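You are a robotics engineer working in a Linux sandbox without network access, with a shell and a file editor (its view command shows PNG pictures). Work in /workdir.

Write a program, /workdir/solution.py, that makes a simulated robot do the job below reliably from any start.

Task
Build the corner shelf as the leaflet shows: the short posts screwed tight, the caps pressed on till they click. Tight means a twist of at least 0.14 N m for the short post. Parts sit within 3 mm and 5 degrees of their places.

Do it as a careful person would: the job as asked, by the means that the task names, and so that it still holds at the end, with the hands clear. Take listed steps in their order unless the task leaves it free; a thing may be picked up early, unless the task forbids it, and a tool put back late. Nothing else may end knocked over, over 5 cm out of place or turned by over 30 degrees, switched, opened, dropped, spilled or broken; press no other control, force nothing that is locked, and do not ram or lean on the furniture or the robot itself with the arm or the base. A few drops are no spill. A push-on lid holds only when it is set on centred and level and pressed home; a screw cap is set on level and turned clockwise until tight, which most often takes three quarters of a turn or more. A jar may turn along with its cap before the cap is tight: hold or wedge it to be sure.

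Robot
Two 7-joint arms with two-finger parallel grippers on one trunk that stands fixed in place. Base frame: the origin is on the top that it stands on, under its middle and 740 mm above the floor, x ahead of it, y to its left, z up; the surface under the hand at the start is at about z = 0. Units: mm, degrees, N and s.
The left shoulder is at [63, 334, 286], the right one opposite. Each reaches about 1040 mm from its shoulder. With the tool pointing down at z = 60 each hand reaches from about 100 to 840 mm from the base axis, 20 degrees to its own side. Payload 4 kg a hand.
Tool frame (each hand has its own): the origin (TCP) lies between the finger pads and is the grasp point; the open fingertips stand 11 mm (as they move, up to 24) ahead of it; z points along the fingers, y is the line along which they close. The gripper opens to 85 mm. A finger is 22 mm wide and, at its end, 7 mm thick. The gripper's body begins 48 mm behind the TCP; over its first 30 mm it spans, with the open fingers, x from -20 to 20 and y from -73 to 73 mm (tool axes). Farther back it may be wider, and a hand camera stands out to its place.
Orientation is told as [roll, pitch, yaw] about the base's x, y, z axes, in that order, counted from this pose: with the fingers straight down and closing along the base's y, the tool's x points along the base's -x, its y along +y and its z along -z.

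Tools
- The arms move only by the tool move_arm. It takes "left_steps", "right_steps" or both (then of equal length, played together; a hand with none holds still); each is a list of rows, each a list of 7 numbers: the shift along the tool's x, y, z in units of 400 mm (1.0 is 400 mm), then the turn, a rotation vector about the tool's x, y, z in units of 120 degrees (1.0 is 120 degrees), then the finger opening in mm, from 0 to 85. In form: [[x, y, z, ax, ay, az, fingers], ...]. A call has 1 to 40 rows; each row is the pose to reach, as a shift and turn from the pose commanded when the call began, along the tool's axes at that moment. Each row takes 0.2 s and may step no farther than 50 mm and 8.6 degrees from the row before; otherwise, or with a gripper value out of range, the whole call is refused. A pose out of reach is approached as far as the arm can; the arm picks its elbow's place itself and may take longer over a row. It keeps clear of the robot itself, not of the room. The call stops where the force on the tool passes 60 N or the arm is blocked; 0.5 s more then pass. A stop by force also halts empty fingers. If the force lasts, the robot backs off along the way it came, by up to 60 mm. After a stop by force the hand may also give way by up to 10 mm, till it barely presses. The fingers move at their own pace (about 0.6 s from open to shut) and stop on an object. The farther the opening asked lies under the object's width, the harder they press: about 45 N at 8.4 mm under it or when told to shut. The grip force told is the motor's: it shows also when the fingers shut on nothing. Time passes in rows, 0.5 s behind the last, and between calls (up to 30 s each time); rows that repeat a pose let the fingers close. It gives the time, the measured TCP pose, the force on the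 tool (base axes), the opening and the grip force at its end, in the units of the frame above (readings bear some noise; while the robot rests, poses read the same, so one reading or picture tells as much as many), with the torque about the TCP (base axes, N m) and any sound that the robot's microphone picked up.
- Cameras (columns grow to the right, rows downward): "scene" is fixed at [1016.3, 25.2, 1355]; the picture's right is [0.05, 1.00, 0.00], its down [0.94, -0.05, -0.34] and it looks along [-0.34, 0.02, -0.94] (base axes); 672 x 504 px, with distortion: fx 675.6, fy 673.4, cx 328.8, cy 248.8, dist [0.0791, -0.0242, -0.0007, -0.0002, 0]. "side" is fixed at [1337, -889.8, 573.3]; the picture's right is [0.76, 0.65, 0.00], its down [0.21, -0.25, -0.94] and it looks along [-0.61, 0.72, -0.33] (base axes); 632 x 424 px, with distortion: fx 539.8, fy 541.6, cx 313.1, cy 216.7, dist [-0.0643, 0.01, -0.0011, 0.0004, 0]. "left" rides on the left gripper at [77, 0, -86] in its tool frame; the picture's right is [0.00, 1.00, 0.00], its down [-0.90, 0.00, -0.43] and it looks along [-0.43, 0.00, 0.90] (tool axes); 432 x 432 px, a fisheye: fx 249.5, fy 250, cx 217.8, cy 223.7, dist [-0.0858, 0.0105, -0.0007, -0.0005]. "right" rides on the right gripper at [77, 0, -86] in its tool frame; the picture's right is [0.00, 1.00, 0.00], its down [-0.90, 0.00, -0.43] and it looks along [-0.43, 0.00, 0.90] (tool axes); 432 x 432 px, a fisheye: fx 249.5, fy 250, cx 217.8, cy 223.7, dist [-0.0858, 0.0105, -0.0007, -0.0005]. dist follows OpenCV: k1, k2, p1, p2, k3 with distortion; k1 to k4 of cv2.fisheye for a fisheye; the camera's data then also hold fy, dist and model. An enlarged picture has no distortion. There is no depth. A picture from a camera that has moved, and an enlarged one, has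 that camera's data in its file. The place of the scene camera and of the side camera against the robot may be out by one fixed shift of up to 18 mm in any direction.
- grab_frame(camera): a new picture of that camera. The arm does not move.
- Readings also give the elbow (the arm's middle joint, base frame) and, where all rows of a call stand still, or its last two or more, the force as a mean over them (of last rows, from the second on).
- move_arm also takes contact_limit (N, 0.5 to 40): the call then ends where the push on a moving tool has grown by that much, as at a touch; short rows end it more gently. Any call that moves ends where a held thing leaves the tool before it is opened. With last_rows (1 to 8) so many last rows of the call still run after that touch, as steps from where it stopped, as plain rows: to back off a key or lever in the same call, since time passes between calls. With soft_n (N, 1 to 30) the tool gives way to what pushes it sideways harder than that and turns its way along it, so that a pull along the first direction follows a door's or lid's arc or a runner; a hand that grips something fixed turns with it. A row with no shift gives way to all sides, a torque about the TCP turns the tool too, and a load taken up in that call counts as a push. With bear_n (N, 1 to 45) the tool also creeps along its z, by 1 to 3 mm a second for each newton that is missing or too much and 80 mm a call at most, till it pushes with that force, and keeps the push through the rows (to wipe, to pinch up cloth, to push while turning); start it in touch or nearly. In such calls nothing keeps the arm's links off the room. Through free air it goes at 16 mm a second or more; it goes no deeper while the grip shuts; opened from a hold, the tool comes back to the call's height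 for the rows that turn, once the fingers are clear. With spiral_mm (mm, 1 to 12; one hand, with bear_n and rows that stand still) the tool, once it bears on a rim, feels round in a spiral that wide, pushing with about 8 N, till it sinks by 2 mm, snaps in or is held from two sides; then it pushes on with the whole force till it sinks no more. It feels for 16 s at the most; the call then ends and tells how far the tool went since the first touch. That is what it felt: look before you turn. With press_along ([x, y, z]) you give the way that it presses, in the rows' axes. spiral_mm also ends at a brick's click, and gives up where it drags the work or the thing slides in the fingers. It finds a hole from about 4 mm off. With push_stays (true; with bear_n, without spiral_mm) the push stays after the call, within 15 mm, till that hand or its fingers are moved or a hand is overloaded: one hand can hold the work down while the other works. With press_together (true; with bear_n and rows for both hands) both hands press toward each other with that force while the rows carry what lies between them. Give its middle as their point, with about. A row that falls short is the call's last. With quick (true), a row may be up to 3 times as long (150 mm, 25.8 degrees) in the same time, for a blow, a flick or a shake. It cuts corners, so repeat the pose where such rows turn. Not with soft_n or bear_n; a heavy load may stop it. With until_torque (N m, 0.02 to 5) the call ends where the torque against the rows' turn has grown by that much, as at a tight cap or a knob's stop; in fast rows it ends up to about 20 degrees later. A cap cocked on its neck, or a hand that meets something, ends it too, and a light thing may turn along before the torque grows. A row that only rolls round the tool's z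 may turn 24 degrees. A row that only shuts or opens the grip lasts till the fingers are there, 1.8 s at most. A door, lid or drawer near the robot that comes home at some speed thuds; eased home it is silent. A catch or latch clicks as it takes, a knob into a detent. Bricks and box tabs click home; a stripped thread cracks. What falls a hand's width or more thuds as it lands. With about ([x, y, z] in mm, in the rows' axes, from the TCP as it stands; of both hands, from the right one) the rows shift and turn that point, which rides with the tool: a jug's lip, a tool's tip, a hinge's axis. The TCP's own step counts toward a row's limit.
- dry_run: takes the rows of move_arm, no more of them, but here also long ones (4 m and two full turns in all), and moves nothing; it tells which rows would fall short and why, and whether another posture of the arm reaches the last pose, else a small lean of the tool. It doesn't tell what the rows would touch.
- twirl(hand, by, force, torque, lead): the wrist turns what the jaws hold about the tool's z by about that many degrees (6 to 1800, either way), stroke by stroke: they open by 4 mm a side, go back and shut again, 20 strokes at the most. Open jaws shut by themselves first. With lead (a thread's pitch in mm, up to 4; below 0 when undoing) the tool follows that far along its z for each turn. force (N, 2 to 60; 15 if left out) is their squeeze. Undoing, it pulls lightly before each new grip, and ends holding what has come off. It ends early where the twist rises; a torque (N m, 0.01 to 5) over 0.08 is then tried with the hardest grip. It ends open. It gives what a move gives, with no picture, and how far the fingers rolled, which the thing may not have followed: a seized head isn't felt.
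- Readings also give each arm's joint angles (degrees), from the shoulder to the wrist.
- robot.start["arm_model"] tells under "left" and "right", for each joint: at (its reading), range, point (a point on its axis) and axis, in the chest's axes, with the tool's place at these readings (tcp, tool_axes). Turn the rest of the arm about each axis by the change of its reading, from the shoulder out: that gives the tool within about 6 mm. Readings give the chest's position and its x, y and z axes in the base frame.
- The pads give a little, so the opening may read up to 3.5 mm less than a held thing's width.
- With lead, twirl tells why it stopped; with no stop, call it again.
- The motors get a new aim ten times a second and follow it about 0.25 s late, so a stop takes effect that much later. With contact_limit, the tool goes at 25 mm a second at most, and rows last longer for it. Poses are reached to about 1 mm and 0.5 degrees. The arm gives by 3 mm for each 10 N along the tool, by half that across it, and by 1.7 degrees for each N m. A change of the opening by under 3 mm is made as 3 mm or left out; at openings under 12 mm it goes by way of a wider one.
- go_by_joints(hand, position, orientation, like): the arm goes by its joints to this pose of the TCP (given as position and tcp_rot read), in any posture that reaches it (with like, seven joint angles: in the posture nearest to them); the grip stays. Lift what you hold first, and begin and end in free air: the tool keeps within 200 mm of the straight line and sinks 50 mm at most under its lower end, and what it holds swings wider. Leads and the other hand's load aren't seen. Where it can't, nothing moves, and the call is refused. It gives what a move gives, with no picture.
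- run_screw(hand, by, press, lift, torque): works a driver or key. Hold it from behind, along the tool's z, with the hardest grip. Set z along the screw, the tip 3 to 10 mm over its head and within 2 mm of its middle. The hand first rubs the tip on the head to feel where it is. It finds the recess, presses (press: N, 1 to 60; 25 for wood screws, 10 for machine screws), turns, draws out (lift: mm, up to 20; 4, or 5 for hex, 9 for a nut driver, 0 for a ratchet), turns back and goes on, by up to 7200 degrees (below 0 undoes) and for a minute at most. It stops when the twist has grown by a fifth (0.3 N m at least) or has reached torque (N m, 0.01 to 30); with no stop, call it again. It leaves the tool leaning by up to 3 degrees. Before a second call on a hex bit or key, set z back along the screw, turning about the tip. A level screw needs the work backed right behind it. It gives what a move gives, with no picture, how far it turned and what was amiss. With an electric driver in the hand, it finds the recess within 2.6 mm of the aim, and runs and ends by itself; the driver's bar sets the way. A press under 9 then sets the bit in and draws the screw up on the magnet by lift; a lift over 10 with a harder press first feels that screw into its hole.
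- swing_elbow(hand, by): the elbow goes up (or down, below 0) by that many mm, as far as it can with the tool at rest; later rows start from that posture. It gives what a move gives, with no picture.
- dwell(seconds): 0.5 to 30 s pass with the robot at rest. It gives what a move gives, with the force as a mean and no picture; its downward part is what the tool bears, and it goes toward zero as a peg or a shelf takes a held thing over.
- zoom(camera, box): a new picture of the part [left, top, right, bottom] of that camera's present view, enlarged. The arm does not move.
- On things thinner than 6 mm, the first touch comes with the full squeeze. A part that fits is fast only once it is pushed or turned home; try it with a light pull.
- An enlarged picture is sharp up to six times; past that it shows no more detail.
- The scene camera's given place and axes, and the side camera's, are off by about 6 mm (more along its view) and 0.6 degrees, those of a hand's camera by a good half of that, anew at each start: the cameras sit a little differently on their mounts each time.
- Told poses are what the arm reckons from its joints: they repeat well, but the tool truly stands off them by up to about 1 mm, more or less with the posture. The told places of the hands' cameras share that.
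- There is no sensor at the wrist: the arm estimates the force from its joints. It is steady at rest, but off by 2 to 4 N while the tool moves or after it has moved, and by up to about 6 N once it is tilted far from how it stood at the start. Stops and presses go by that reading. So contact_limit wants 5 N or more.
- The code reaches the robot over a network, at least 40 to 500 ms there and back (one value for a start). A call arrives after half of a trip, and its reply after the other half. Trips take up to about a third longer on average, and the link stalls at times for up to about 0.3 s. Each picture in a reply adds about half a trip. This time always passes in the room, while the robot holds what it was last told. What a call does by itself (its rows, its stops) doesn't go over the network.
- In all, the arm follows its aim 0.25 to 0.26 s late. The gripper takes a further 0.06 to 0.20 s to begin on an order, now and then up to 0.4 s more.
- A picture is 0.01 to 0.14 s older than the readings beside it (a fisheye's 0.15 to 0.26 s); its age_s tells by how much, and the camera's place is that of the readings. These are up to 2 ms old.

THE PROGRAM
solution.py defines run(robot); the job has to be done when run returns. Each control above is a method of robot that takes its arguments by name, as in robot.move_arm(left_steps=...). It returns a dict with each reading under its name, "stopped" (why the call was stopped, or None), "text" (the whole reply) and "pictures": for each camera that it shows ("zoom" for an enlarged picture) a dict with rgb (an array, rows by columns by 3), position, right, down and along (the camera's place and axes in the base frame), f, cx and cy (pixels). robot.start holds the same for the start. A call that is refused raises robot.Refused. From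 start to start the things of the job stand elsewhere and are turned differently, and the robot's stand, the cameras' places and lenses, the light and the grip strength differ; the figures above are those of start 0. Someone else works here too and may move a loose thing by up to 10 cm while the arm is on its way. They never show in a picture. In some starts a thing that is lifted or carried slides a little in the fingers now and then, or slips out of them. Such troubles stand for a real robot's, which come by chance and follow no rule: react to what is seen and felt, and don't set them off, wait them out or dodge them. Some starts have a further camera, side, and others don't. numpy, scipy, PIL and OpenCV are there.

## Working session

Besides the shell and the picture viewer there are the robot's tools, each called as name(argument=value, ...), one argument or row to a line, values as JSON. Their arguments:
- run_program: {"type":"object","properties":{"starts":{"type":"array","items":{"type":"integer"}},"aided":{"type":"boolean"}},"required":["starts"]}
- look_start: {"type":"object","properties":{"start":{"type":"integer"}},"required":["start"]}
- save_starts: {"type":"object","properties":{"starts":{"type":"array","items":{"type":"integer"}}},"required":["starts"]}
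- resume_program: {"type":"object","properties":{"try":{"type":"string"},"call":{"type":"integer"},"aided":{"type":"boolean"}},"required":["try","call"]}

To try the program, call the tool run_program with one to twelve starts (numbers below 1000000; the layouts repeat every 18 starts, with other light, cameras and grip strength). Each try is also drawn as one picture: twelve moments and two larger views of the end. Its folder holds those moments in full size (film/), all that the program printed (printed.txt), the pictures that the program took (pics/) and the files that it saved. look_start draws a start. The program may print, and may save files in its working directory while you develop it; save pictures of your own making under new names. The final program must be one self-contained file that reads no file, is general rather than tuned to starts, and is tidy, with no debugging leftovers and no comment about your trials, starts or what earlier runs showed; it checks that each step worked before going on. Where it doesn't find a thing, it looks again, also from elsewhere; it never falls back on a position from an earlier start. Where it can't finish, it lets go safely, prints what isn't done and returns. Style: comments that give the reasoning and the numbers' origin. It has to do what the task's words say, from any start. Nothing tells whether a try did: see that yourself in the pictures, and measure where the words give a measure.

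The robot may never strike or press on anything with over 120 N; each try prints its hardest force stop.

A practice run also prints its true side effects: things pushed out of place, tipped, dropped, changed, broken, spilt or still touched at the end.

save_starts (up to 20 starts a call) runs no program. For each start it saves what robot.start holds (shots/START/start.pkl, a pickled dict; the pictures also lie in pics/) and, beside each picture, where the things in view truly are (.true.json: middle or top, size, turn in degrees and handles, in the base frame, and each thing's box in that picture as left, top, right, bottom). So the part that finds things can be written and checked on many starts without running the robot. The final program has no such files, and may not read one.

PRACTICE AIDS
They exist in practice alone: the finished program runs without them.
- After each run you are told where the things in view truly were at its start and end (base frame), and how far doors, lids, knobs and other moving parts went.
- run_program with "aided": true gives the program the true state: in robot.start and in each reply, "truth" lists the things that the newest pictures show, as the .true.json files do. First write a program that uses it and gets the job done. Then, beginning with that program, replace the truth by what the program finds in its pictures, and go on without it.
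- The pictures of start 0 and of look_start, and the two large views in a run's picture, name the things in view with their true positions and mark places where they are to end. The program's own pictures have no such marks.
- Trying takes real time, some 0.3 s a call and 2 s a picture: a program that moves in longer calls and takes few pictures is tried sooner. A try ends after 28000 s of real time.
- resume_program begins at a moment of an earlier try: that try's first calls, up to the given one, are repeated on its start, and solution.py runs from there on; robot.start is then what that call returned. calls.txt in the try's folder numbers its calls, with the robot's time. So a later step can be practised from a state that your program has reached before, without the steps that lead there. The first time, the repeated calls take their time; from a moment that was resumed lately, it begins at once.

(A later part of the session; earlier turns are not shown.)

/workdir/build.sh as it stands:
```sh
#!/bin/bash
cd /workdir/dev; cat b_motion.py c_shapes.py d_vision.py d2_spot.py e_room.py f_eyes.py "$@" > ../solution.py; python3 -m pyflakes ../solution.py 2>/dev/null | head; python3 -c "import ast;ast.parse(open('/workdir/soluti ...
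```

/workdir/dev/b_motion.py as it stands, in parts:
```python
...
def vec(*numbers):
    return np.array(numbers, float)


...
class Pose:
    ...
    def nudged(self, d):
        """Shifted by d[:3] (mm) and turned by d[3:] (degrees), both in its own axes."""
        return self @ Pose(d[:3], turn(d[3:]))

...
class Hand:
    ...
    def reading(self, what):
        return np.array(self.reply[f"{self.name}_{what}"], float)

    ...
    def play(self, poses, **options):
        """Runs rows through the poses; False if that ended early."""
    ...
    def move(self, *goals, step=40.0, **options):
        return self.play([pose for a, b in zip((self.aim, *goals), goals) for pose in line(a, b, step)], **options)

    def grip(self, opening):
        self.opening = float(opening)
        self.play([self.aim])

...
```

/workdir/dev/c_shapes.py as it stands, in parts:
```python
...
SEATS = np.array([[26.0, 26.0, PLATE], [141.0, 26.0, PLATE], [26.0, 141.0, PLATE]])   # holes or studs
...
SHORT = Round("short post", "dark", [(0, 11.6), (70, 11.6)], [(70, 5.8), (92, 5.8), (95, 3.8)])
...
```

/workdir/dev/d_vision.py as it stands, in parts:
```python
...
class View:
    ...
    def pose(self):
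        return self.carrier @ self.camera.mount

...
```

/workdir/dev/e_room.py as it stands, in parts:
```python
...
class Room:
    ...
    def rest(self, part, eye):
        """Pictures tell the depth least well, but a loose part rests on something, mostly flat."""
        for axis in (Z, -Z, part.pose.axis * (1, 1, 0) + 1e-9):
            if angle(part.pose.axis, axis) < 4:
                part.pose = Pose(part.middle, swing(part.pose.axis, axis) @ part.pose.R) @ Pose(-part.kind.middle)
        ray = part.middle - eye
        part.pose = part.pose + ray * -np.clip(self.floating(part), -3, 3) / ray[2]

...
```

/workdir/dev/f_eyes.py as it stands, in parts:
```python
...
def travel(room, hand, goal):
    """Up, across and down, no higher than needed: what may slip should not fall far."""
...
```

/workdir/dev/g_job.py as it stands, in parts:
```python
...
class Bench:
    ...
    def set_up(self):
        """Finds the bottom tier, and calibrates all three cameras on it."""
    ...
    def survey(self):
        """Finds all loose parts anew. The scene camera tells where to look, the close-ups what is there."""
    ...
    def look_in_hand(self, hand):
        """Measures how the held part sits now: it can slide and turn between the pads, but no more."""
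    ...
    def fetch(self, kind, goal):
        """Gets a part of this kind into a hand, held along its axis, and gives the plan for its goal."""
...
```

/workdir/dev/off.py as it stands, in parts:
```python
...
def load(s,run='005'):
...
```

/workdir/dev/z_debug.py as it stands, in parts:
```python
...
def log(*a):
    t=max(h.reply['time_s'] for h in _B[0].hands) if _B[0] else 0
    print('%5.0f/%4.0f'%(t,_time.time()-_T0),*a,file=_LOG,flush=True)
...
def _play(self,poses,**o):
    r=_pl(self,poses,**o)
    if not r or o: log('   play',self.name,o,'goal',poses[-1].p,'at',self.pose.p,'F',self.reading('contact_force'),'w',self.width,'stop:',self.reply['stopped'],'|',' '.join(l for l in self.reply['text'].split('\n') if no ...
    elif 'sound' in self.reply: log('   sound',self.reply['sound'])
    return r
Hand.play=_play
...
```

```bash
cd /workdir && tail -n +6 runs/012_start1/log.txt | cut -c1-700
```

```text
  116/ 100 inspect [right, [675.7 -54.7  14.7]] => [C[673.8 -55.3   9.8] t0 b158]  #2 (14s)
  126/ 109 inspect [right, [ 484.4 -324.7   14.7]] => [S[ 484.4 -326.    26.7] t90 b-2]  #3 (9s)
  141/ 122 inspect [left, [479.  201.3  14.7]] => [C[479.7 201.   24.3] t0 b2]  #4 (9s)
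  157/ 135 inspect [right, [ 493.7 -122.7   14.7]] => [C[ 491.2 -123.3   24.2] t0 b-31]  #5 (9s)
  167/ 144 inspect [right, [ 585.7 -124.7   14.7]] => [S[ 585.6 -126.4   27.1] t90 b28]  #6 (9s)
  167/ 144 survey [] => None [B[437.3  52.1  32. ] t0 b0, H[437.1 306.8  51.4] t0 b0, H[ 437.7 -204.1   49. ] t0 b0, L[597.  277.3  71.9] t0 b0, L[598.4 401.3  72. ] t0 b0, L[598.4 329.3  72. ] t0 b0, S[ 650.  -136.5   27.1] t90 b-99, C[673.8 -55.3   9.8] t0 b158, S[ 484.4 -326.    26.7] t90 b-2, C[479.7 201.   24.3] t0 b2, C[ 491.2 -123.3   24.2] t0 b-31, S[ 585.6 -126.4   27.1] t90 b28]  (66s)
  167/ 145 choose [S[ 650.  -136.5   27.1] t90 b-99, P[391.4   5.9  31.8] lean180 cam0] => [4.29, right P[ 647.5 -152.9   42.1] lean45 cam81 -> P[549.1 153.4  79.4] lean45 cam-90 open 37/37, False]   (1s)
  167/ 145 choose [S[ 484.4 -326.    26.7] t90 b-2, P[391.4   5.9  31.8] lean180 cam0] => [7.42, right P[ 510.6 -327.2   43.6] lean37 cam-2 -> P[544.7 152.   89.1] lean53 cam75 open 32/37, False]   (1s)
  167/ 146 choose [S[ 585.6 -126.4   27.1] t90 b28, P[391.4   5.9  31.8] lean180 cam0] => [7.44, right P[ 562.3 -138.9   46.3] lean0 cam28 -> P[559.2 -59.5  46.3] lean0 cam-0 open 37/37, False]   (1s)
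  178/ 157 inspect [right, [ 650.  -136.5   14.7], 25] => [S[ 650.3 -136.4   27.3] t90 b-99]  #7 (11s)
  178/ 158 choose [S[ 650.3 -136.4   27.3] t90 b-99, P[391.4   5.9  31.8] lean180 cam0] => [4.29, right P[ 647.8 -152.7   42.3] lean45 cam81 -> P[549.1 153.4  79.4] lean45 cam-90 open 37/37, False]   (1s)
  193/ 170    play right {'contact_limit': 10} goal [ 648.  -153.    42.3] at [ 648.1 -152.6   41.7] F [ 0.5 -2.5  0.2] w 38.0 stop: None | right joints allow a turn about the tool's z of: [310.0, -130.0]
  196/ 175 take [right P[ 647.8 -152.7   42.3] lean45 cam81 -> P[549.1 153.4  79.4] lean45 cam-90 open 37/37] => None (23.1, array([-28.6,  65.7, -49.1,  81.4,  -2. ,  39.3,  87.7])) #8 (17s)
  204/ 187 look_in_hand [right] => 0.93 (array([34.7, -0.1, 55.8]), array([-40. ,   0.4, -41.1])) #9 (3s)
  210/ 195    play right {'contact_limit': 5} goal [549.4 154.4  75.6] at [549.8 154.9  80. ] F [-0.9  0.7 -0.2] w 23.1 stop: stopped in row 10 (right hand): the force on the tool changed by as much as was asked; the commanded pose now lies on the row's line, as far along as the tool got | right joints allow a turn about the tool's z of: [110.0, -330.0]
  213/ 200 set_down [right P[ 647.8 -152.7   42.3] lean45 cam81 -> P[549.1 153.4  79.4] lean45 cam-90 open 37/37] => None S[549.5 168.9  63.3] t0 b138  (25s)
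  229/ 216 inspect [left, [549.5 168.9  14.7], 25] => [S[550.7 169.3  63. ] t0 b-162]  #10 (10s)
  229/ 216 choose [S[550.7 169.3  63. ] t0 b-162, P[391.4   5.9  31.8] lean180 cam0] => [0.00, left P[550.7 169.3  74.7] lean0 cam-156 -> P[391.2   5.9  91. ] lean0 cam-75 open 37/37, True]   (0s)
  243/ 227    play left {'contact_limit': 10} goal [550.7 169.9  74.7] at [549.5 170.3  73.9] F [-1.2  0.8  1.7] w 37.7 stop: None | left joints allow a turn about the tool's z of: [80.0, -360.0]
  246/ 233 take [left P[550.7 169.3  74.7] lean0 cam-156 -> P[391.2   5.9  91. ] lean0 cam-75 open 37/37] => None (23.7, array([ -3. ,  44.7, -36.6,  87.1,  29.7,  58.3, 115. ])) #11 (18s)
  251/ 243 look_in_hand [left] => 0.41 (array([-0.8,  0.1, 58.8]), array([  0.3,  -0. , -57.3])) #12 (3s)
  255/ 248 tool [391.6   5.9  91. ]
  260/ 261    play left {'bear_n': 8, 'spiral_mm': 4} goal [391.6   5.9 106. ] at [390.6   6.2  96.3] F [-0.5  3.4  0.7] w 23.7 stop: stopped in row 3 (left hand): it sank and bears again, or is held from two sides; the commanded pose is now the measured one | left joints allow a turn about the tool's z of: [200.0, -260.0] the left tool went since the first touch: [1.4, -0.6, -5.8]
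  260/ 261 foot above plate [-1.   0.3  5.3]
  282/ 312 twirl [-0.8 -0.2  4.2] 35.1 None time_s: 282.1; left_position: [390.8, 5.7, 95.2]; left_tcp_rot: [-0.1, 0.7, -74.6]; left_contact_force: [-0.1, 2.5, -0.6]; left_mean force: [-0.28, 2.21, -0.59]; left_ft_torque: [-0.31, -0.12, 0.07]; left_grip_width: 35.1; left_grasp_force: 0.0; left_joint angles: [9.8, 52.3, -60.9, 98.1, 51.2, 62.8, 166.8]; left_elbow: [385.9, 282.0, 546.9]; right_position: [450.4, -450.7, 389.8]; right_tcp_rot: [-0.1, 0.0, ... rque: [0.1, 0.05, 0.07]; right_grip_width: 37.2; right_grasp_force: 0.1; right_joint angles: [-14.5, 12.9, 4.0, 76.5, -1.0, 90.7, 18.6]; right_elbow: [150.0, -358.9, 696.1]; chest position: [0.1, -0.1, 285.9]; chest axes: [[1.0, 0.0, 0.0], 
  314/ 378 twirl [-0.8  0.4  3.1] 35.1 None time_s: 313.6; left_position: [390.8, 6.3, 94.1]; left_tcp_rot: [-0.2, 1.0, -74.9]; left_contact_force: [0.0, -0.1, 0.0]; left_mean force: [-0.08, -0.03, -0.14]; left_ft_torque: [0.06, -0.11, -0.01]; left_grip_width: 35.1; left_grasp_force: 0.0; left_joint angles: [9.7, 52.8, -61.3, 98.0, 51.6, 63.3, 166.9]; left_elbow: [389.0, 282.0, 544.9]; right_position: [450.4, -450.7, 389.8]; right_tcp_rot: [-0.1, 0.0, ... que: [0.08, 0.07, 0.05]; right_grip_width: 37.2; right_grasp_force: 0.1; right_joint angles: [-14.5, 12.9, 4.0, 76.5, -1.0, 90.7, 18.6]; right_elbow: [150.0, -358.9, 696.1]; chest position: [0.1, -0.1, 285.9]; chest axes: [[1.0, 0.0, 0.0], 
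  345/ 450 twirl [-0.1  1.   2.9] 35.1 None time_s: 344.8; left_position: [391.5, 6.9, 93.9]; left_tcp_rot: [-0.4, 0.5, -74.6]; left_contact_force: [0.3, 0.9, -0.1]; left_mean force: [0.52, 0.69, 0.07]; left_ft_torque: [-0.13, 0.1, 0.07]; left_grip_width: 35.1; left_grasp_force: 0.0; left_joint angles: [9.1, 52.9, -61.6, 98.3, 51.7, 62.9, 166.7]; left_elbow: [390.0, 285.9, 544.0]; right_position: [450.3, -450.7, 389.8]; right_tcp_rot: [-0.1, 0.0, -179 ... que: [0.08, 0.09, 0.05]; right_grip_width: 37.2; right_grasp_force: 0.1; right_joint angles: [-14.5, 12.9, 4.0, 76.5, -1.0, 90.7, 18.6]; right_elbow: [150.0, -358.9, 696.1]; chest position: [0.1, -0.1, 285.9]; chest axes: [[1.0, 0.0, 0.0], 
```

View /workdir/runs/012_start1/film.png

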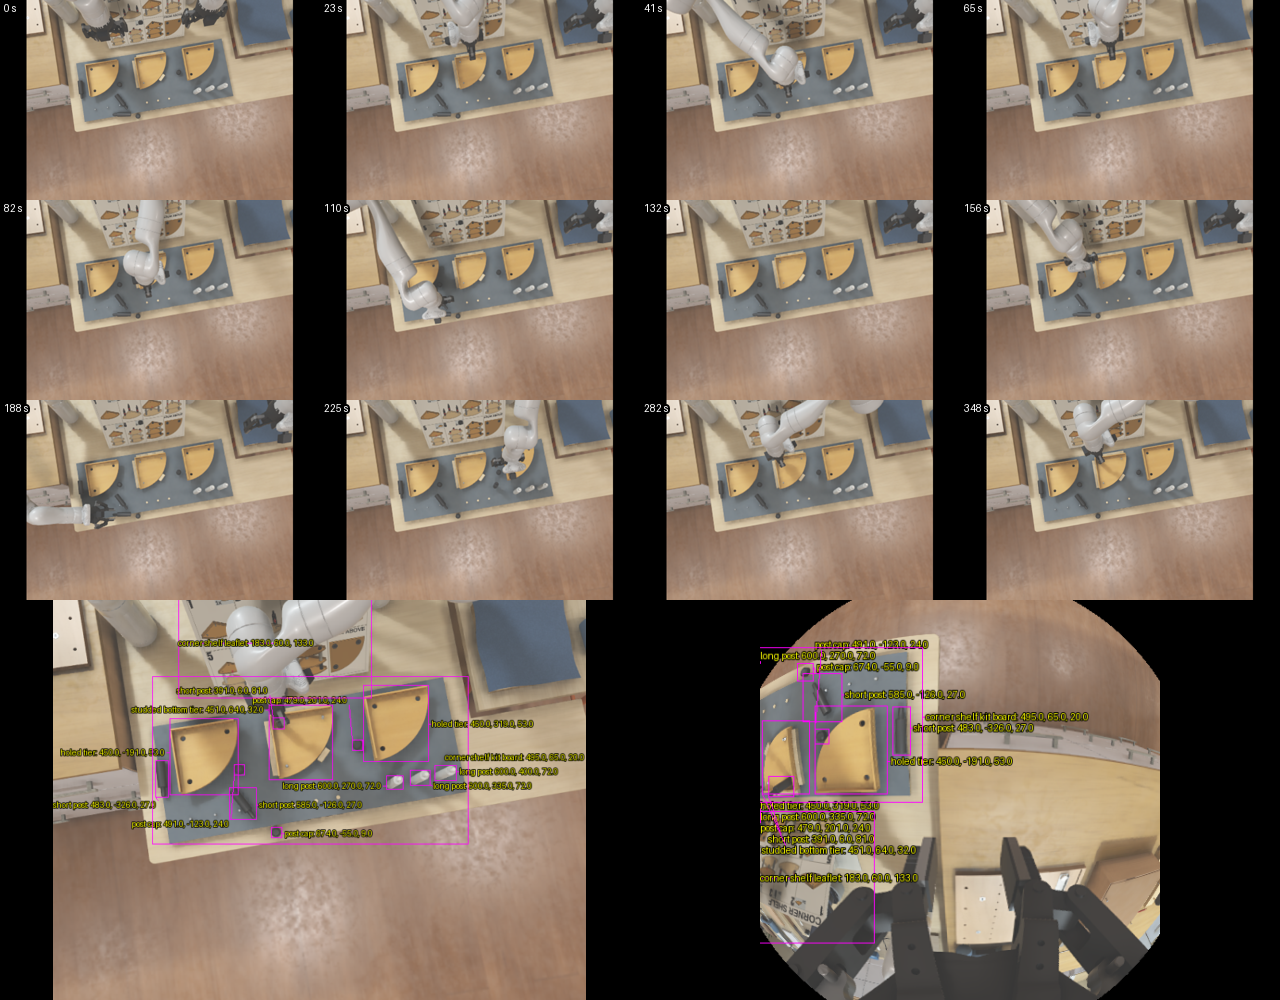

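```bash
cd /workdir && head -5 runs/012_start1/calls.txt | cut -c1-200; tail -8 runs/012_start1/calls.txt | cut -c1-260
cat >> dev/z_debug.py <<'E'
def _txt(r): return ' '.join(l for l in r['text'].split('\n') if not l.startswith(('left_','right_','chest','time_s','stopped','left joints','right joints')))[:400]
class _Count:
    def __init__(s,robot,n=0): s._r,s.n=robot,n
    def __getattr__(s,k):
        f=getattr(s._r,k)
        if k in('start','Refused'): return f
        def g(**a):
            s.n+=1; r=f(**a)
            if k=='twirl': log('   twirl',a,'->',r[a['hand']+'_position'],r[a['hand']+'_ft_torque'],'stop:',r['stopped'],'|',_txt(r))
            snd=[(kk,v) for kk,v in r.items() if 'sound' in kk or 'heard' in kk]
            if snd: log('   SOUND',k,snd)
            return r
        return g
_KINDS={k:v for k,v in globals().items() if isinstance(v,(Round,Tier))}
def _save(b,tag):
    class P(_pickle.Pickler):
        def persistent_id(s,o):
            if o is b.robot: return 'robot'
            if isinstance(o,(Round,Tier)): return next(k for k,v in _KINDS.items() if v is o)
            if isinstance(o,type) and o.__name__ in globals() and globals()[o.__name__] is o: return 'C'+'#'+o.__name__
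    for h in b.hands: h.reply={k:v for k,v in h.reply.items() if k!='pictures'}
    with open('state_%s.pkl'%tag,'wb') as f: P(f).dump((b,b.robot.n))
    log('STATE',tag,'call',b.robot.n)
def _load(robot,path):
    robot=_Count(robot)
    class U(_pickle.Unpickler):
        def persistent_load(s,k): return robot if k=='robot' else globals()[k[2:]] if k.startswith('C#') else _KINDS[k]
    b,robot.n=U(open(path,'rb')).load(); _B[0]=b
    return b
E
python3 - <<'E'
p='/workdir/dev/z_debug.py'; s=open(p).read()
s=s.replace("""'|',' '.join(l for l in self.reply['text'].split('\\n') if not l.startswith(('left_','right_','chest','time_s','stopped')))[:300])
    elif 'sound' in self.reply: log('   sound',self.reply['sound'])""","""'|',_txt(self.reply))""")
s=s.replace("'stop:',self.reply['stopped'],'|',_txt","'T',self.reading('ft_torque')*10,'stop:',(self.reply['stopped'] or '')[:90],'|',_txt")
open(p,'w').write(s)
E
cat > dev/x7.py <<'E'
def run(robot):
    robot=_Count(robot)
    b=Bench(robot); b.set_up(); b.survey(); _save(b,'survey')
    for k,seat in enumerate(SEATS):
        goal=b.room.base.pose@Pose(seat)
        plan=b.fetch(SHORT,goal); h=plan.hand
        travel(b.room,h,plan.place+Z*50); b.look_in_hand(h); _save(b,'hover%d'%k)
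        tool=plan.place+(b.bases[h](seat)-goal.p)
        h.move(tool+Z*15,step=10); h.rest(); log('tool',tool.p)
        h.move(tool,step=1.5,contact_limit=5); log('foot above plate',h.pose.p-tool.p)
        if h.pose.p[2]-tool.p[2]>8:
            h.play([h.aim]*3,bear_n=8,spiral_mm=4); log('foot above plate',h.pose.p-tool.p)
        for j in range(3):
            h.reply=robot.twirl(hand=h.name,by=1800,force=20,torque=0.2,lead=1.25); h.aim=h.pose; log('foot',h.pose.p-tool.p)
            if h.reply['stopped']: break
        _save(b,'tight%d'%k)
        h.held.pose=goal; h.held.built=True
        h.held=None; h.grip(40); h.move(h.aim+Z*70)
    _save(b,'posts')
E
./build.sh g_job.py z_debug.py x7.py
```

```text
1 0.9 s move_arm
2 8.1 s go_by_joints
3 9.2 s move_arm
4 16.4 s go_by_joints
5 16.9 s zoom
121 253.8 s move_arm
122 255.1 s dwell
123 259.5 s move_arm
124 282.1 s twirl
125 313.6 s twirl
126 344.8 s twirl
127 346.2 s move_arm
128 347.7 s move_arm
```

run_program(
  starts=[1],
)

```text
start 1: the program crashed; ended at 562 s after 233 calls; force stops 0; side effects: none; picture: runs/013_start1/film.png
truly, at the start (base frame, mm): holed tier middle [450.0, -190.0, 53.0], turned 90.0 degrees; holed tier middle [450.0, 320.0, 53.0], turned 90.0 degrees; long post middle [600.0, 270.0, 72.0], turned 90.0 degrees; long post middle [600.0, 335.0, 72.0], turned 90.0 degrees; long post middle [600.0, 400.0, 72.0], turned 90.0 degrees; short post middle [585.0, -126.0, 27.0], turned 118.0 degrees; post cap middle [479.0, 201.0, 24.0], turned -60.0 degrees; short post middle [650.0, -136.0, 27.0], turned 171.0 degrees; post cap middle [674.0, -55.0, 9.0], turned -153.0 degrees; short post middle [484.0, -326.0, 27.0], turned 88.0 degrees; post cap middle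 [491.0, -123.0, 24.0], turned 125.0 degrees; corner shelf leaflet middle [183.0, 60.0, 133.0], turned 90.0 degrees; studded bottom tier middle [450.0, 65.0, 32.0], turned 90.0 degrees; corner shelf kit board middle [495.0, 65.0, 20.0], turned 90.0 degrees
truly, at the end (base frame, mm): holed tier middle [450.0, -190.0, 53.0], turned 90.0 degrees; holed tier middle [450.0, 320.0, 53.0], turned 90.0 degrees; long post middle [600.0, 270.0, 72.0], turned 90.0 degrees; long post middle [600.0, 335.0, 72.0], turned 90.0 degrees; long post middle [600.0, 400.0, 72.0], turned 90.0 degrees; short post middle [586.0, -62.0, 27.0], turned 90.0 degrees; post cap middle [479.0, 201.0, 24.0], turned -60.0 degrees; short post middle [390.0, 9.0, 80.0], turned 179.0 degrees; post cap middle [674.0, -55.0, 9.0], turned -153.0 degrees; short post middle [482.0, -326.0, 27.0], turned 88.0 degrees; post cap middle [491.0, -123.0, 24.0], turned 125.0 degrees; corner shelf kit board middle [495.0, 65.0, 20.0], turned 90.0 degrees; studded bottom tier middle [449.0, 68.0, 32.0], turned 90.0 degrees; corner shelf leaflet middle [183.0, 60.0, 133.0], turned 90.0 degrees; seat cover middle [289.0, 669.0, 58.0], its own corners [[418.0, 786.0, 59.0], [170.0, 791.0, 59.0], [163.0, 558.0, 59.0], [411.0, 554.0, 59.0]], 100% lying open; trolley kit board middle [280.0, 90.0, -180.0], turned 90.0 degrees
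truly, parts that move: first panel cam turns from 0 (shut) to 170 (open) degrees: -0 at the start, -0 to -0 on the way, -0 at the end; island right top drawer slides from 0 (shut) to 351 (open) mm: 0 at the start, 0 to 0 on the way, 0 at the end
Traceback (most recent call last):
  File "solution.py", line 1323, in run
    plan=b.fetch(SHORT,goal); h=plan.hand
  File "solution.py", line 1193, in fetch
    raise Mishap(f"a {kind.name} does not stay upright")
<run_path>.Mishap: a short post does not stay upright
```

```bash
cd /workdir && tail -n +20 runs/013_start1/log.txt | grep -v "contact_limit': 10" | cut -c1-330
```

```text
  202/ 181 look_in_hand [right] => 0.87 (array([34.7,  0.1, 55.9]), array([-40. ,   0.1, -41. ])) #9 (3s)
  207/ 188    play right {'contact_limit': 5} goal [523.1 156.   75.5] at [523.4 156.3  79.6] F [-0.3 -0.2  1.1] w 23.1 T [ 2.8 -2.1  1. ] stop: stopped in row 10 (right hand): the force on the tool changed by as much as was asked; the | 
  211/ 192 set_down [right P[ 647.6 -152.9   42.1] lean45 cam81 -> P[522.4 156.2  79.3] lean45 cam180 open 37/37] => None S[537.7 156.6  62.9] t0 b-115  (21s)
  230/ 208 inspect [left, [537.7 156.6  14.8], 25] => [S[538.8 156.9  62.9] t0 b-111]  #10 (9s)
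  230/ 208 choose [S[538.8 156.9  62.9] t0 b-111, P[391.5   6.   31.8] lean180 cam0] => [0.00, left P[538.8 156.9  74.6] lean0 cam-163 -> P[391.4   6.   91. ] lean0 cam-180 open 37/37, True]   (0s)
  248/ 224 take [left P[538.8 156.9  74.6] lean0 cam-163 -> P[391.4   6.   91. ] lean0 cam-180 open 37/37] => None (23.9, array([ -2.7,  44.7, -38.8,  88.5,  31.5,  58.1, 117.7])) #11 (16s)
  252/ 230 look_in_hand [left] => 0.54 (array([ 0.2, -0.1, 59.1]), array([ -0.2,   0.2, -57.3])) #12 (2s)
  252/ 230 STATE hover0 call 120
  256/ 234 tool [391.7   6.2  91. ]
  259/ 240    play left {'contact_limit': 5} goal [391.7   6.2  91. ] at [392.2   6.1  96.5] F [-1.9  2.3  1. ] w 23.9 T [-3.1 -4.1  2.1] stop: stopped in row 10 (left hand): the force on the tool changed by as much as was asked; the  | 
  259/ 240 foot above plate [ 0.5 -0.1  5.5]
  259/ 372    twirl {'hand': 'left', 'by': 1800, 'force': 20, 'torque': 0.2, 'lead': 1.25} -> [393.1, 8.3, 93.0] [-0.08, -0.25, 0.04] stop: None | fingers rolled: 970.0 strokes: 6
  331/ 372 foot [1.4 2.1 2. ]
  331/ 469    twirl {'hand': 'left', 'by': 1800, 'force': 20, 'torque': 0.2, 'lead': 1.25} -> [391.3, 9.2, 93.8] [-0.06, -0.09, 0.14] stop: the twist at the wrist rose to the torque asked for | fingers rolled: 451.0 strokes: 5
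  381/ 469 foot [-0.4  3.   2.8]
  381/ 469 STATE tight0 call 125
  384/ 472 choose [S[ 484.3 -325.8   26.6] t90 b-2, P[506.5   6.2  32.2] lean180 cam0] => [7.60, right P[ 510.4 -327.    43.5] lean37 cam-2 -> P[533.  139.9  89. ] lean53 cam75 open 32/37, False]   (1s)
  384/ 473 choose [S[ 585.4 -126.2   26.9] t90 b28, P[506.5   6.2  32.2] lean180 cam0] => [7.44, right P[ 562.  -138.7   46.1] lean0 cam28 -> P[559.2 -59.7  46.1] lean0 cam-0 open 37/37, False]   (1s)
  401/ 490 inspect [right, [ 585.4 -126.2   14.8], 25] => [S[ 585.4 -126.1   27. ] t90 b28]  #13 (11s)
  401/ 491 choose [S[ 585.4 -126.1   27. ] t90 b28, P[506.5   6.2  32.2] lean180 cam0] => [7.44, right P[ 562.1 -138.6   46.2] lean0 cam28 -> P[559.2 -59.7  46.1] lean0 cam-0 open 37/37, False]   (1s)
  415/ 507 take [right P[ 562.1 -138.6   46.2] lean0 cam28 -> P[559.2 -59.7  46.1] lean0 cam-0 open 37/37] => None (23.1, array([ 46.9,  50.3,  47.4,  86. , -40.1,  61.7,  38. ])) #14 (17s)
  419/ 515 look_in_hand [right] => 0.83 (array([-19.8,   0.3,  20.5]), array([57.3,  0.3, -1.5])) #15 (3s)
  424/ 525    play right {'contact_limit': 5} goal [558.5 -59.3  42.9] at [557.8 -57.9  47.5] F [-1.   0.5  5.8] w 23.1 T [-1.  -3.6  2.1] stop:  | 
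  428/ 532 set_down [right P[ 562.1 -138.6   46.2] lean0 cam28 -> P[559.2 -59.7  46.1] lean0 cam-0 open 37/37] => None S[585.2 -58.2  27.7] t90 b0  (24s)
  436/ 540 inspect [right, [585.2 -58.2  14.8], 25] => [S[584.6 -58.   27. ] t90 b-0]  #16 (8s)
  436/ 541 choose [S[584.6 -58.   27. ] t90 b-0, P[506.5   6.2  32.2] lean180 cam0] => [7.11, right P[572.1 -58.   46.2] lean0 cam-0 -> P[573.2 -59.7  46.1] lean0 cam-0 open 37/37, False]   (1s)
  450/ 556 take [right P[572.1 -58.   46.2] lean0 cam-0 -> P[573.2 -59.7  46.1] lean0 cam-0 open 37/37] => None (23.1, array([ 53.5,  56.5,  52.8,  75.9, -45.4,  69. ,   2.3])) #17 (15s)
  453/ 561 look_in_hand [right] => 0.76 (array([-33.1,   0.2,  20.4]), array([57.3,  0.2, -1. ])) #18 (3s)
  458/ 568    play right {'contact_limit': 5} goal [571.7 -59.4  42.7] at [570.5 -57.5  48.8] F [ 1.  -0.2  0.7] w 23.1 T [0.6 1.6 3.3] stop: stopped in row 10 (right hand): the force on the tool changed by as much as was asked; the | 
  461/ 572 set_down [right P[572.1 -58.   46.2] lean0 cam-0 -> P[573.2 -59.7  46.1] lean0 cam-0 open 37/37] => None S[584.6 -57.7  29.1] t90 b-0  (16s)
  469/ 581 inspect [right, [584.6 -57.7  14.8], 25] => [S[584.3 -58.1  27. ] t90 b0]  #19 (9s)
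  469/ 582 choose [S[584.3 -58.1  27. ] t90 b0, P[506.5   6.2  32.2] lean180 cam0] => [7.11, right P[571.8 -58.1  46.2] lean0 cam0 -> P[573.2 -59.7  46.1] lean0 cam-0 open 37/37, False]   (1s)
  483/ 595 take [right P[571.8 -58.1  46.2] lean0 cam0 -> P[573.2 -59.7  46.1] lean0 cam-0 open 37/37] => None (23.1, array([ 53. ,  57.1,  52.7,  74.9, -45. ,  69.9,   2.3])) #20 (13s)
  486/ 599 look_in_hand [right] => 0.73 (array([-34.3,   0.3,  18.9]), array([57.3, -0.2, -0.7])) #21 (3s)
  491/ 606    play right {'contact_limit': 5} goal [572.7 -59.5  41.5] at [571.9 -59.9  46.1] F [1.2 0.  1.1] w 23.1 T [0.5 1.3 1.8] stop: stopped in row 10 (right hand): the force on the tool changed by as much as was asked; the | 
  494/ 609 set_down [right P[571.8 -58.1  46.2] lean0 cam0 -> P[573.2 -59.7  46.1] lean0 cam-0 open 37/37] => None S[584.8 -60.2  27.6] t90 b0  (14s)
  503/ 618 inspect [right, [584.8 -60.2  14.8], 25] => [S[585.2 -60.3  27. ] t90 b0]  #22 (8s)
  503/ 618 choose [S[585.2 -60.3  27. ] t90 b0, P[506.5   6.2  32.2] lean180 cam0] => [7.11, right P[572.7 -60.3  46.2] lean0 cam0 -> P[573.2 -59.7  46.1] lean0 cam-0 open 37/37, False]   (1s)
  517/ 631 take [right P[572.7 -60.3  46.2] lean0 cam0 -> P[573.2 -59.7  46.1] lean0 cam-0 open 37/37] => None (23.1, array([ 51.8,  56.4,  50.7,  74.8, -43.6,  69.1,   1.9])) #23 (13s)
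  520/ 636 look_in_hand [right] => 0.75 (array([-34.9,   0.3,  18.9]), array([57.3, -0. , -0.8])) #24 (2s)
  524/ 642    play right {'contact_limit': 5} goal [573.3 -59.5  41.4] at [573.9 -58.7  46.6] F [1.5 0.7 2.1] w 23.1 T [-1.5  1.8  0.6] stop: stopped in row 9 (right hand): the force on the tool changed by as much as was asked; the  | 
  528/ 646 set_down [right P[572.7 -60.3  46.2] lean0 cam0 -> P[573.2 -59.7  46.1] lean0 cam-0 open 37/37] => None S[586.2 -58.9  28.1] t90 b0  (15s)
  536/ 655 inspect [right, [586.2 -58.9  14.8], 25] => [S[585.8 -60.3  27. ] t90 b0]  #25 (8s)
  536/ 655 choose [S[585.8 -60.3  27. ] t90 b0, P[506.5   6.2  32.2] lean180 cam0] => [7.11, right P[573.3 -60.3  46.2] lean0 cam0 -> P[573.2 -59.7  46.1] lean0 cam-0 open 37/37, False]   (1s)
  550/ 668 take [right P[573.3 -60.3  46.2] lean0 cam0 -> P[573.2 -59.7  46.1] lean0 cam-0 open 37/37] => None (23.1, array([ 52. ,  56.3,  50.9,  75.4, -44. ,  68.6,   2. ])) #26 (13s)
  553/ 672 look_in_hand [right] => 0.73 (array([-33.9,   0.3,  17.9]), array([57.3, -0.2,  0.1])) #27 (2s)
  558/ 679    play right {'contact_limit': 5} goal [572.1 -59.6  40.9] at [572.3 -60.3  45.8] F [0.6 1.6 1.6] w 23.1 T [-1.7 -1.3  1.7] stop: stopped in row 10 (right hand): the force on the tool changed by as much as was asked; the | 
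  562/ 683 set_down [right P[573.3 -60.3  46.2] lean0 cam0 -> P[573.2 -59.7  46.1] lean0 cam-0 open 37/37] => None S[585.9 -60.4  27.9] t90 b0  (15s)
```

```bash
cd /workdir && cat > dev/x8.py <<'E'
def run(robot):
    b=_load(robot,'/workdir/runs/013_start1/state_tight0.pkl'); robot=b.robot
    h=b.hands[1]; h.reply=robot.start
    h.reply=robot.twirl(hand=h.name,by=360,force=20,torque=0.2,lead=1.25); h.aim=h.pose
    h.grip(0); h.rest(); log('T0',h.reading('ft_torque')*100,h.width,h.reading('grasp_force'),h.joints)
    for k in range(24):
        h.play([h.aim.nudged(vec(0,0,0,0,0,d)) for d in (1,2,3,3,3)]); log(k*3+3,h.reading('ft_torque')*100,h.reading('contact_force'),h.pose.p,h.reading('tcp_rot'),_txt(h.reply))
    h.grip(40); h.rest(); log('T1',h.reading('ft_torque')*100); log(h.reply['text'], list(h.reply))
E
./build.sh g_job.py z_debug.py x8.py
```

```text
(no output)
```

resume_program(
  try="013_start1",
  call=125,
)

```text
start 1: the program ran to its end; ended at 445 s after 29 calls; force stops 0; side effects: none; picture: runs/014_start1/film.png
truly, at the start (base frame, mm): holed tier middle [450.0, -190.0, 53.0], turned 90.0 degrees; holed tier middle [450.0, 320.0, 53.0], turned 90.0 degrees; long post middle [600.0, 270.0, 72.0], turned 90.0 degrees; long post middle [600.0, 335.0, 72.0], turned 90.0 degrees; long post middle [600.0, 400.0, 72.0], turned 90.0 degrees; short post middle [585.0, -126.0, 27.0], turned 118.0 degrees; post cap middle [479.0, 201.0, 24.0], turned -60.0 degrees; short post middle [650.0, -136.0, 27.0], turned 171.0 degrees; post cap middle [674.0, -55.0, 9.0], turned -153.0 degrees; short post middle [484.0, -326.0, 27.0], turned 88.0 degrees; post cap middle [491.0, -123.0, 24.0], turned 125.0 degrees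; corner shelf leaflet middle [183.0, 60.0, 133.0], turned 90.0 degrees; studded bottom tier middle [450.0, 65.0, 32.0], turned 90.0 degrees; corner shelf kit board middle [495.0, 65.0, 20.0], turned 90.0 degrees
truly, at the end (base frame, mm): holed tier middle [450.0, -190.0, 53.0], turned 90.0 degrees; holed tier middle [450.0, 320.0, 53.0], turned 90.0 degrees; long post middle [600.0, 270.0, 72.0], turned 90.0 degrees; long post middle [600.0, 335.0, 72.0], turned 90.0 degrees; long post middle [600.0, 400.0, 72.0], turned 90.0 degrees; short post middle [585.0, -126.0, 27.0], turned 118.0 degrees; post cap middle [479.0, 201.0, 24.0], turned -60.0 degrees; short post middle [390.0, 9.0, 80.0], turned 176.0 degrees; post cap middle [674.0, -55.0, 9.0], turned -153.0 degrees; short post middle [481.0, -326.0, 27.0], turned 88.0 degrees; post cap middle [491.0, -123.0, 24.0], turned 125.0 degrees; studded bottom tier middle [451.0, 66.0, 32.0], turned 88.0 degrees; corner shelf kit board middle [495.0, 65.0, 20.0], turned 90.0 degrees; corner shelf leaflet middle [183.0, 60.0, 133.0], turned 90.0 degrees; trolley kit board middle [280.0, 90.0, -180.0], turned 90.0 degrees
truly, parts that move: first panel cam turns from 0 (shut) to 170 (open) degrees: -0 at the start, -0 to -0 on the way, -0 at the end; island right top drawer slides from 0 (shut) to 351 (open) mm: 0 at the start, 0 to 0 on the way, 0 at the end
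```

```bash
cd /workdir && cut -c1-260 runs/014_start1/log.txt | head -50; tail -1 runs/014_start1/log.txt | cut -c1-900
```

```text
  381/ 454    twirl {'hand': 'left', 'by': 360, 'force': 20, 'torque': 0.2, 'lead': 1.25} -> [391.0, 10.2, 93.5] [0.03, -0.04, 0.16] stop: the twist at the wrist rose to the torque asked for | fingers rolled: 2.0 strokes: 2
  396/ 461 T0 [ 0. -5. 14.] 23.9 34.1 [ 22.7  39.7 -31.6 100.1  25.5  47.5  59.1]
  398/ 467 3 [-15.   6.  31.] [1.  0.1 1.1] [391.4  10.   93.5] [ 0.1  1.  52.3] 
  400/ 472 6 [-11.  10.  45.] [ 0.3 -0.1  1.3] [391.1   9.8  93.6] [ 0.   1.  49.5] 
  401/ 477 9 [-9.  7. 51.] [-0.5  0.3  1.1] [390.7   9.4  93.6] [ 0.   1.  46.5] 
  403/ 482 12 [-32.   1.  29.] [0.3 1.4 1.5] [391.1   9.9  93.6] [-0.1  1.1 43.5] 
  405/ 488 15 [-26.  -7.  40.] [-0.1  1.1  1. ] [391.1   9.8  93.6] [-0.1  1.1 40.6] 
  407/ 492 18 [-18.  -7.  62.] [0.3 0.8 1. ] [391.5  10.   93.6] [-0.1  1.1 37.9] 
  409/ 497 21 [-12.   8.  62.] [0.7 0.5 1. ] [392.   10.   93.6] [-0.1  1.1 34.9] 
  411/ 502 24 [-11. -15.  67.] [2.4 1.5 1.4] [392.3  10.1  93.6] [-0.1  0.9 31.6] 
  413/ 507 27 [-14. -14.  61.] [2.2 1.6 1.4] [392.2  10.   93.6] [-0.1  0.7 28.5] 
  415/ 511 30 [  1. -24.  43.] [3.1 0.  2.1] [392.1   9.9  93.6] [-0.3  0.7 25.7] 
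  417/ 516 33 [  8. -13.  48.] [ 3.1 -0.1  1.9] [392.3  10.   93.8] [-0.3  0.5 22.4] 
  418/ 520 36 [-25. -16.  44.] [2.4 2.4 1.1] [392.4   9.8  93.8] [-0.2  0.7 19.4] 
  420/ 525 39 [-28.  -1.  36.] [3.  2.  1.2] [392.4   9.8  93.8] [-0.4  0.7 16.1] 
  422/ 529 42 [-31.   2.  46.] [2.3 1.7 0.7] [392.    9.6  93.8] [-0.3  0.7 13.1] 
  424/ 534 45 [-13. -16.  50.] [2.5 1.3 0.8] [391.7   9.7  93.7] [-0.4  0.8 10.6] 
  426/ 539 48 [-26.  19.  62.] [ 1.1  1.7 -0.4] [391.4   9.5  93.7] [-0.3  0.8  7.7] 
  428/ 544 51 [-2. 14. 58.] [ 1.   0.8 -0.5] [391.6   9.5  93.7] [-0.4  0.7  4.7] 
  430/ 549 54 [-13.  -2.  63.] [ 2.7 -0.2 -0.9] [392.1   9.5  93.7] [-0.3  0.7  1.7] 
  432/ 554 57 [-29. -10.  53.] [ 2.3  0.7 -0.9] [392.7   9.3  93.8] [-0.5  0.7 -1.5] 
  434/ 559 60 [ -3. -25.  49.] [ 3.1 -1.  -1.1] [392.9   9.3  93.8] [-0.5  0.5 -4.4] 
  436/ 564 63 [ 12. -28.  46.] [ 3.4 -1.8 -1.2] [393.1   9.1  93.9] [-0.6  0.3 -7.6] 
  438/ 568 66 [ 11. -27.  43.] [ 2.7 -1.6 -1.2] [393.   9.  94.] [ -0.6   0.5 -10.4] 
  439/ 573 69 [ 13. -36.  32.] [ 2.7 -1.7 -0.5] [393.2   8.7  93.9] [ -0.6   0.4 -13.8] 
  441/ 578 72 [ -2. -28.  41.] [ 3.2 -3.3 -0.9] [392.8   8.7  94. ] [ -0.6   0.5 -16.7] 
  444/ 582 T1 [ -7. -20.  13.]
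  444/ 582 time_s: 444.5
left_position: [392.8, 8.6, 94.0]
left_tcp_rot: [-0.6, 0.5, -16.7]
left_contact_force: [-1.1, -0.1, -0.7]
left_mean force: [-1.09, -0.1, -0.62]
left_ft_torque: [-0.07, -0.2, 0.13]
left_grip_width: 40.0
left_grasp_force: 0.1
left_joint angles: [13.2, 46.5, -49.8, 99.0, 41.5, 55.0, 117.4]
left_elbow: [355.0, 267.8, 578.8]
right_position: [448.8, -449.2, 391.5]
right_tcp_rot: [0.0, 0.1, -179.9]
right_contact_force: [1.3, 1.6, 0.0]
right_mean force: [1.23, 1.69, 0.01]
right_ft_torque: [-0.13, 0.29, 0.08]
right_grip_width: 37.2
right_grasp_force: 0.1
right_joint angles: [30.0, 20.3, 70.4, 78.2, -19.2, 94.4, 37.8]
right_elbow: [196.1, -262.9, 677.9]
chest position: [0.1, -0.1, 285.9]
chest axes: [[1.0, 0.0, 0.0], [0.0, 1.0, 0.0], [0.0, 0.0, 1.0]] ['stopped', 'text', 'time_s', 'left_position', 'left_tcp_rot', 'left_contact_force', 'left_mean force', 'left_ft_torque', 'left_grip_width', 'left_grasp_force', 'left_joint angles', 'left_elbow', 
chest axes: [[1.0, 0.0, 0.0], [0.0, 1.0, 0.0], [0.0, 0.0, 1.0]] ['stopped', 'text', 'time_s', 'left_position', 'left_tcp_rot', 'left_contact_force', 'left_mean force', 'left_ft_torque', 'left_grip_width', 'left_grasp_force', 'left_joint angles', 'left_elbow', 'right_position', 'right_tcp_rot', 'right_contact_force', 'right_mean force', 'right_ft_torque', 'right_grip_width', 'right_grasp_force', 'right_joint angles', 'right_elbow', 'chest position', 'chest axes', 'pictures']
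```

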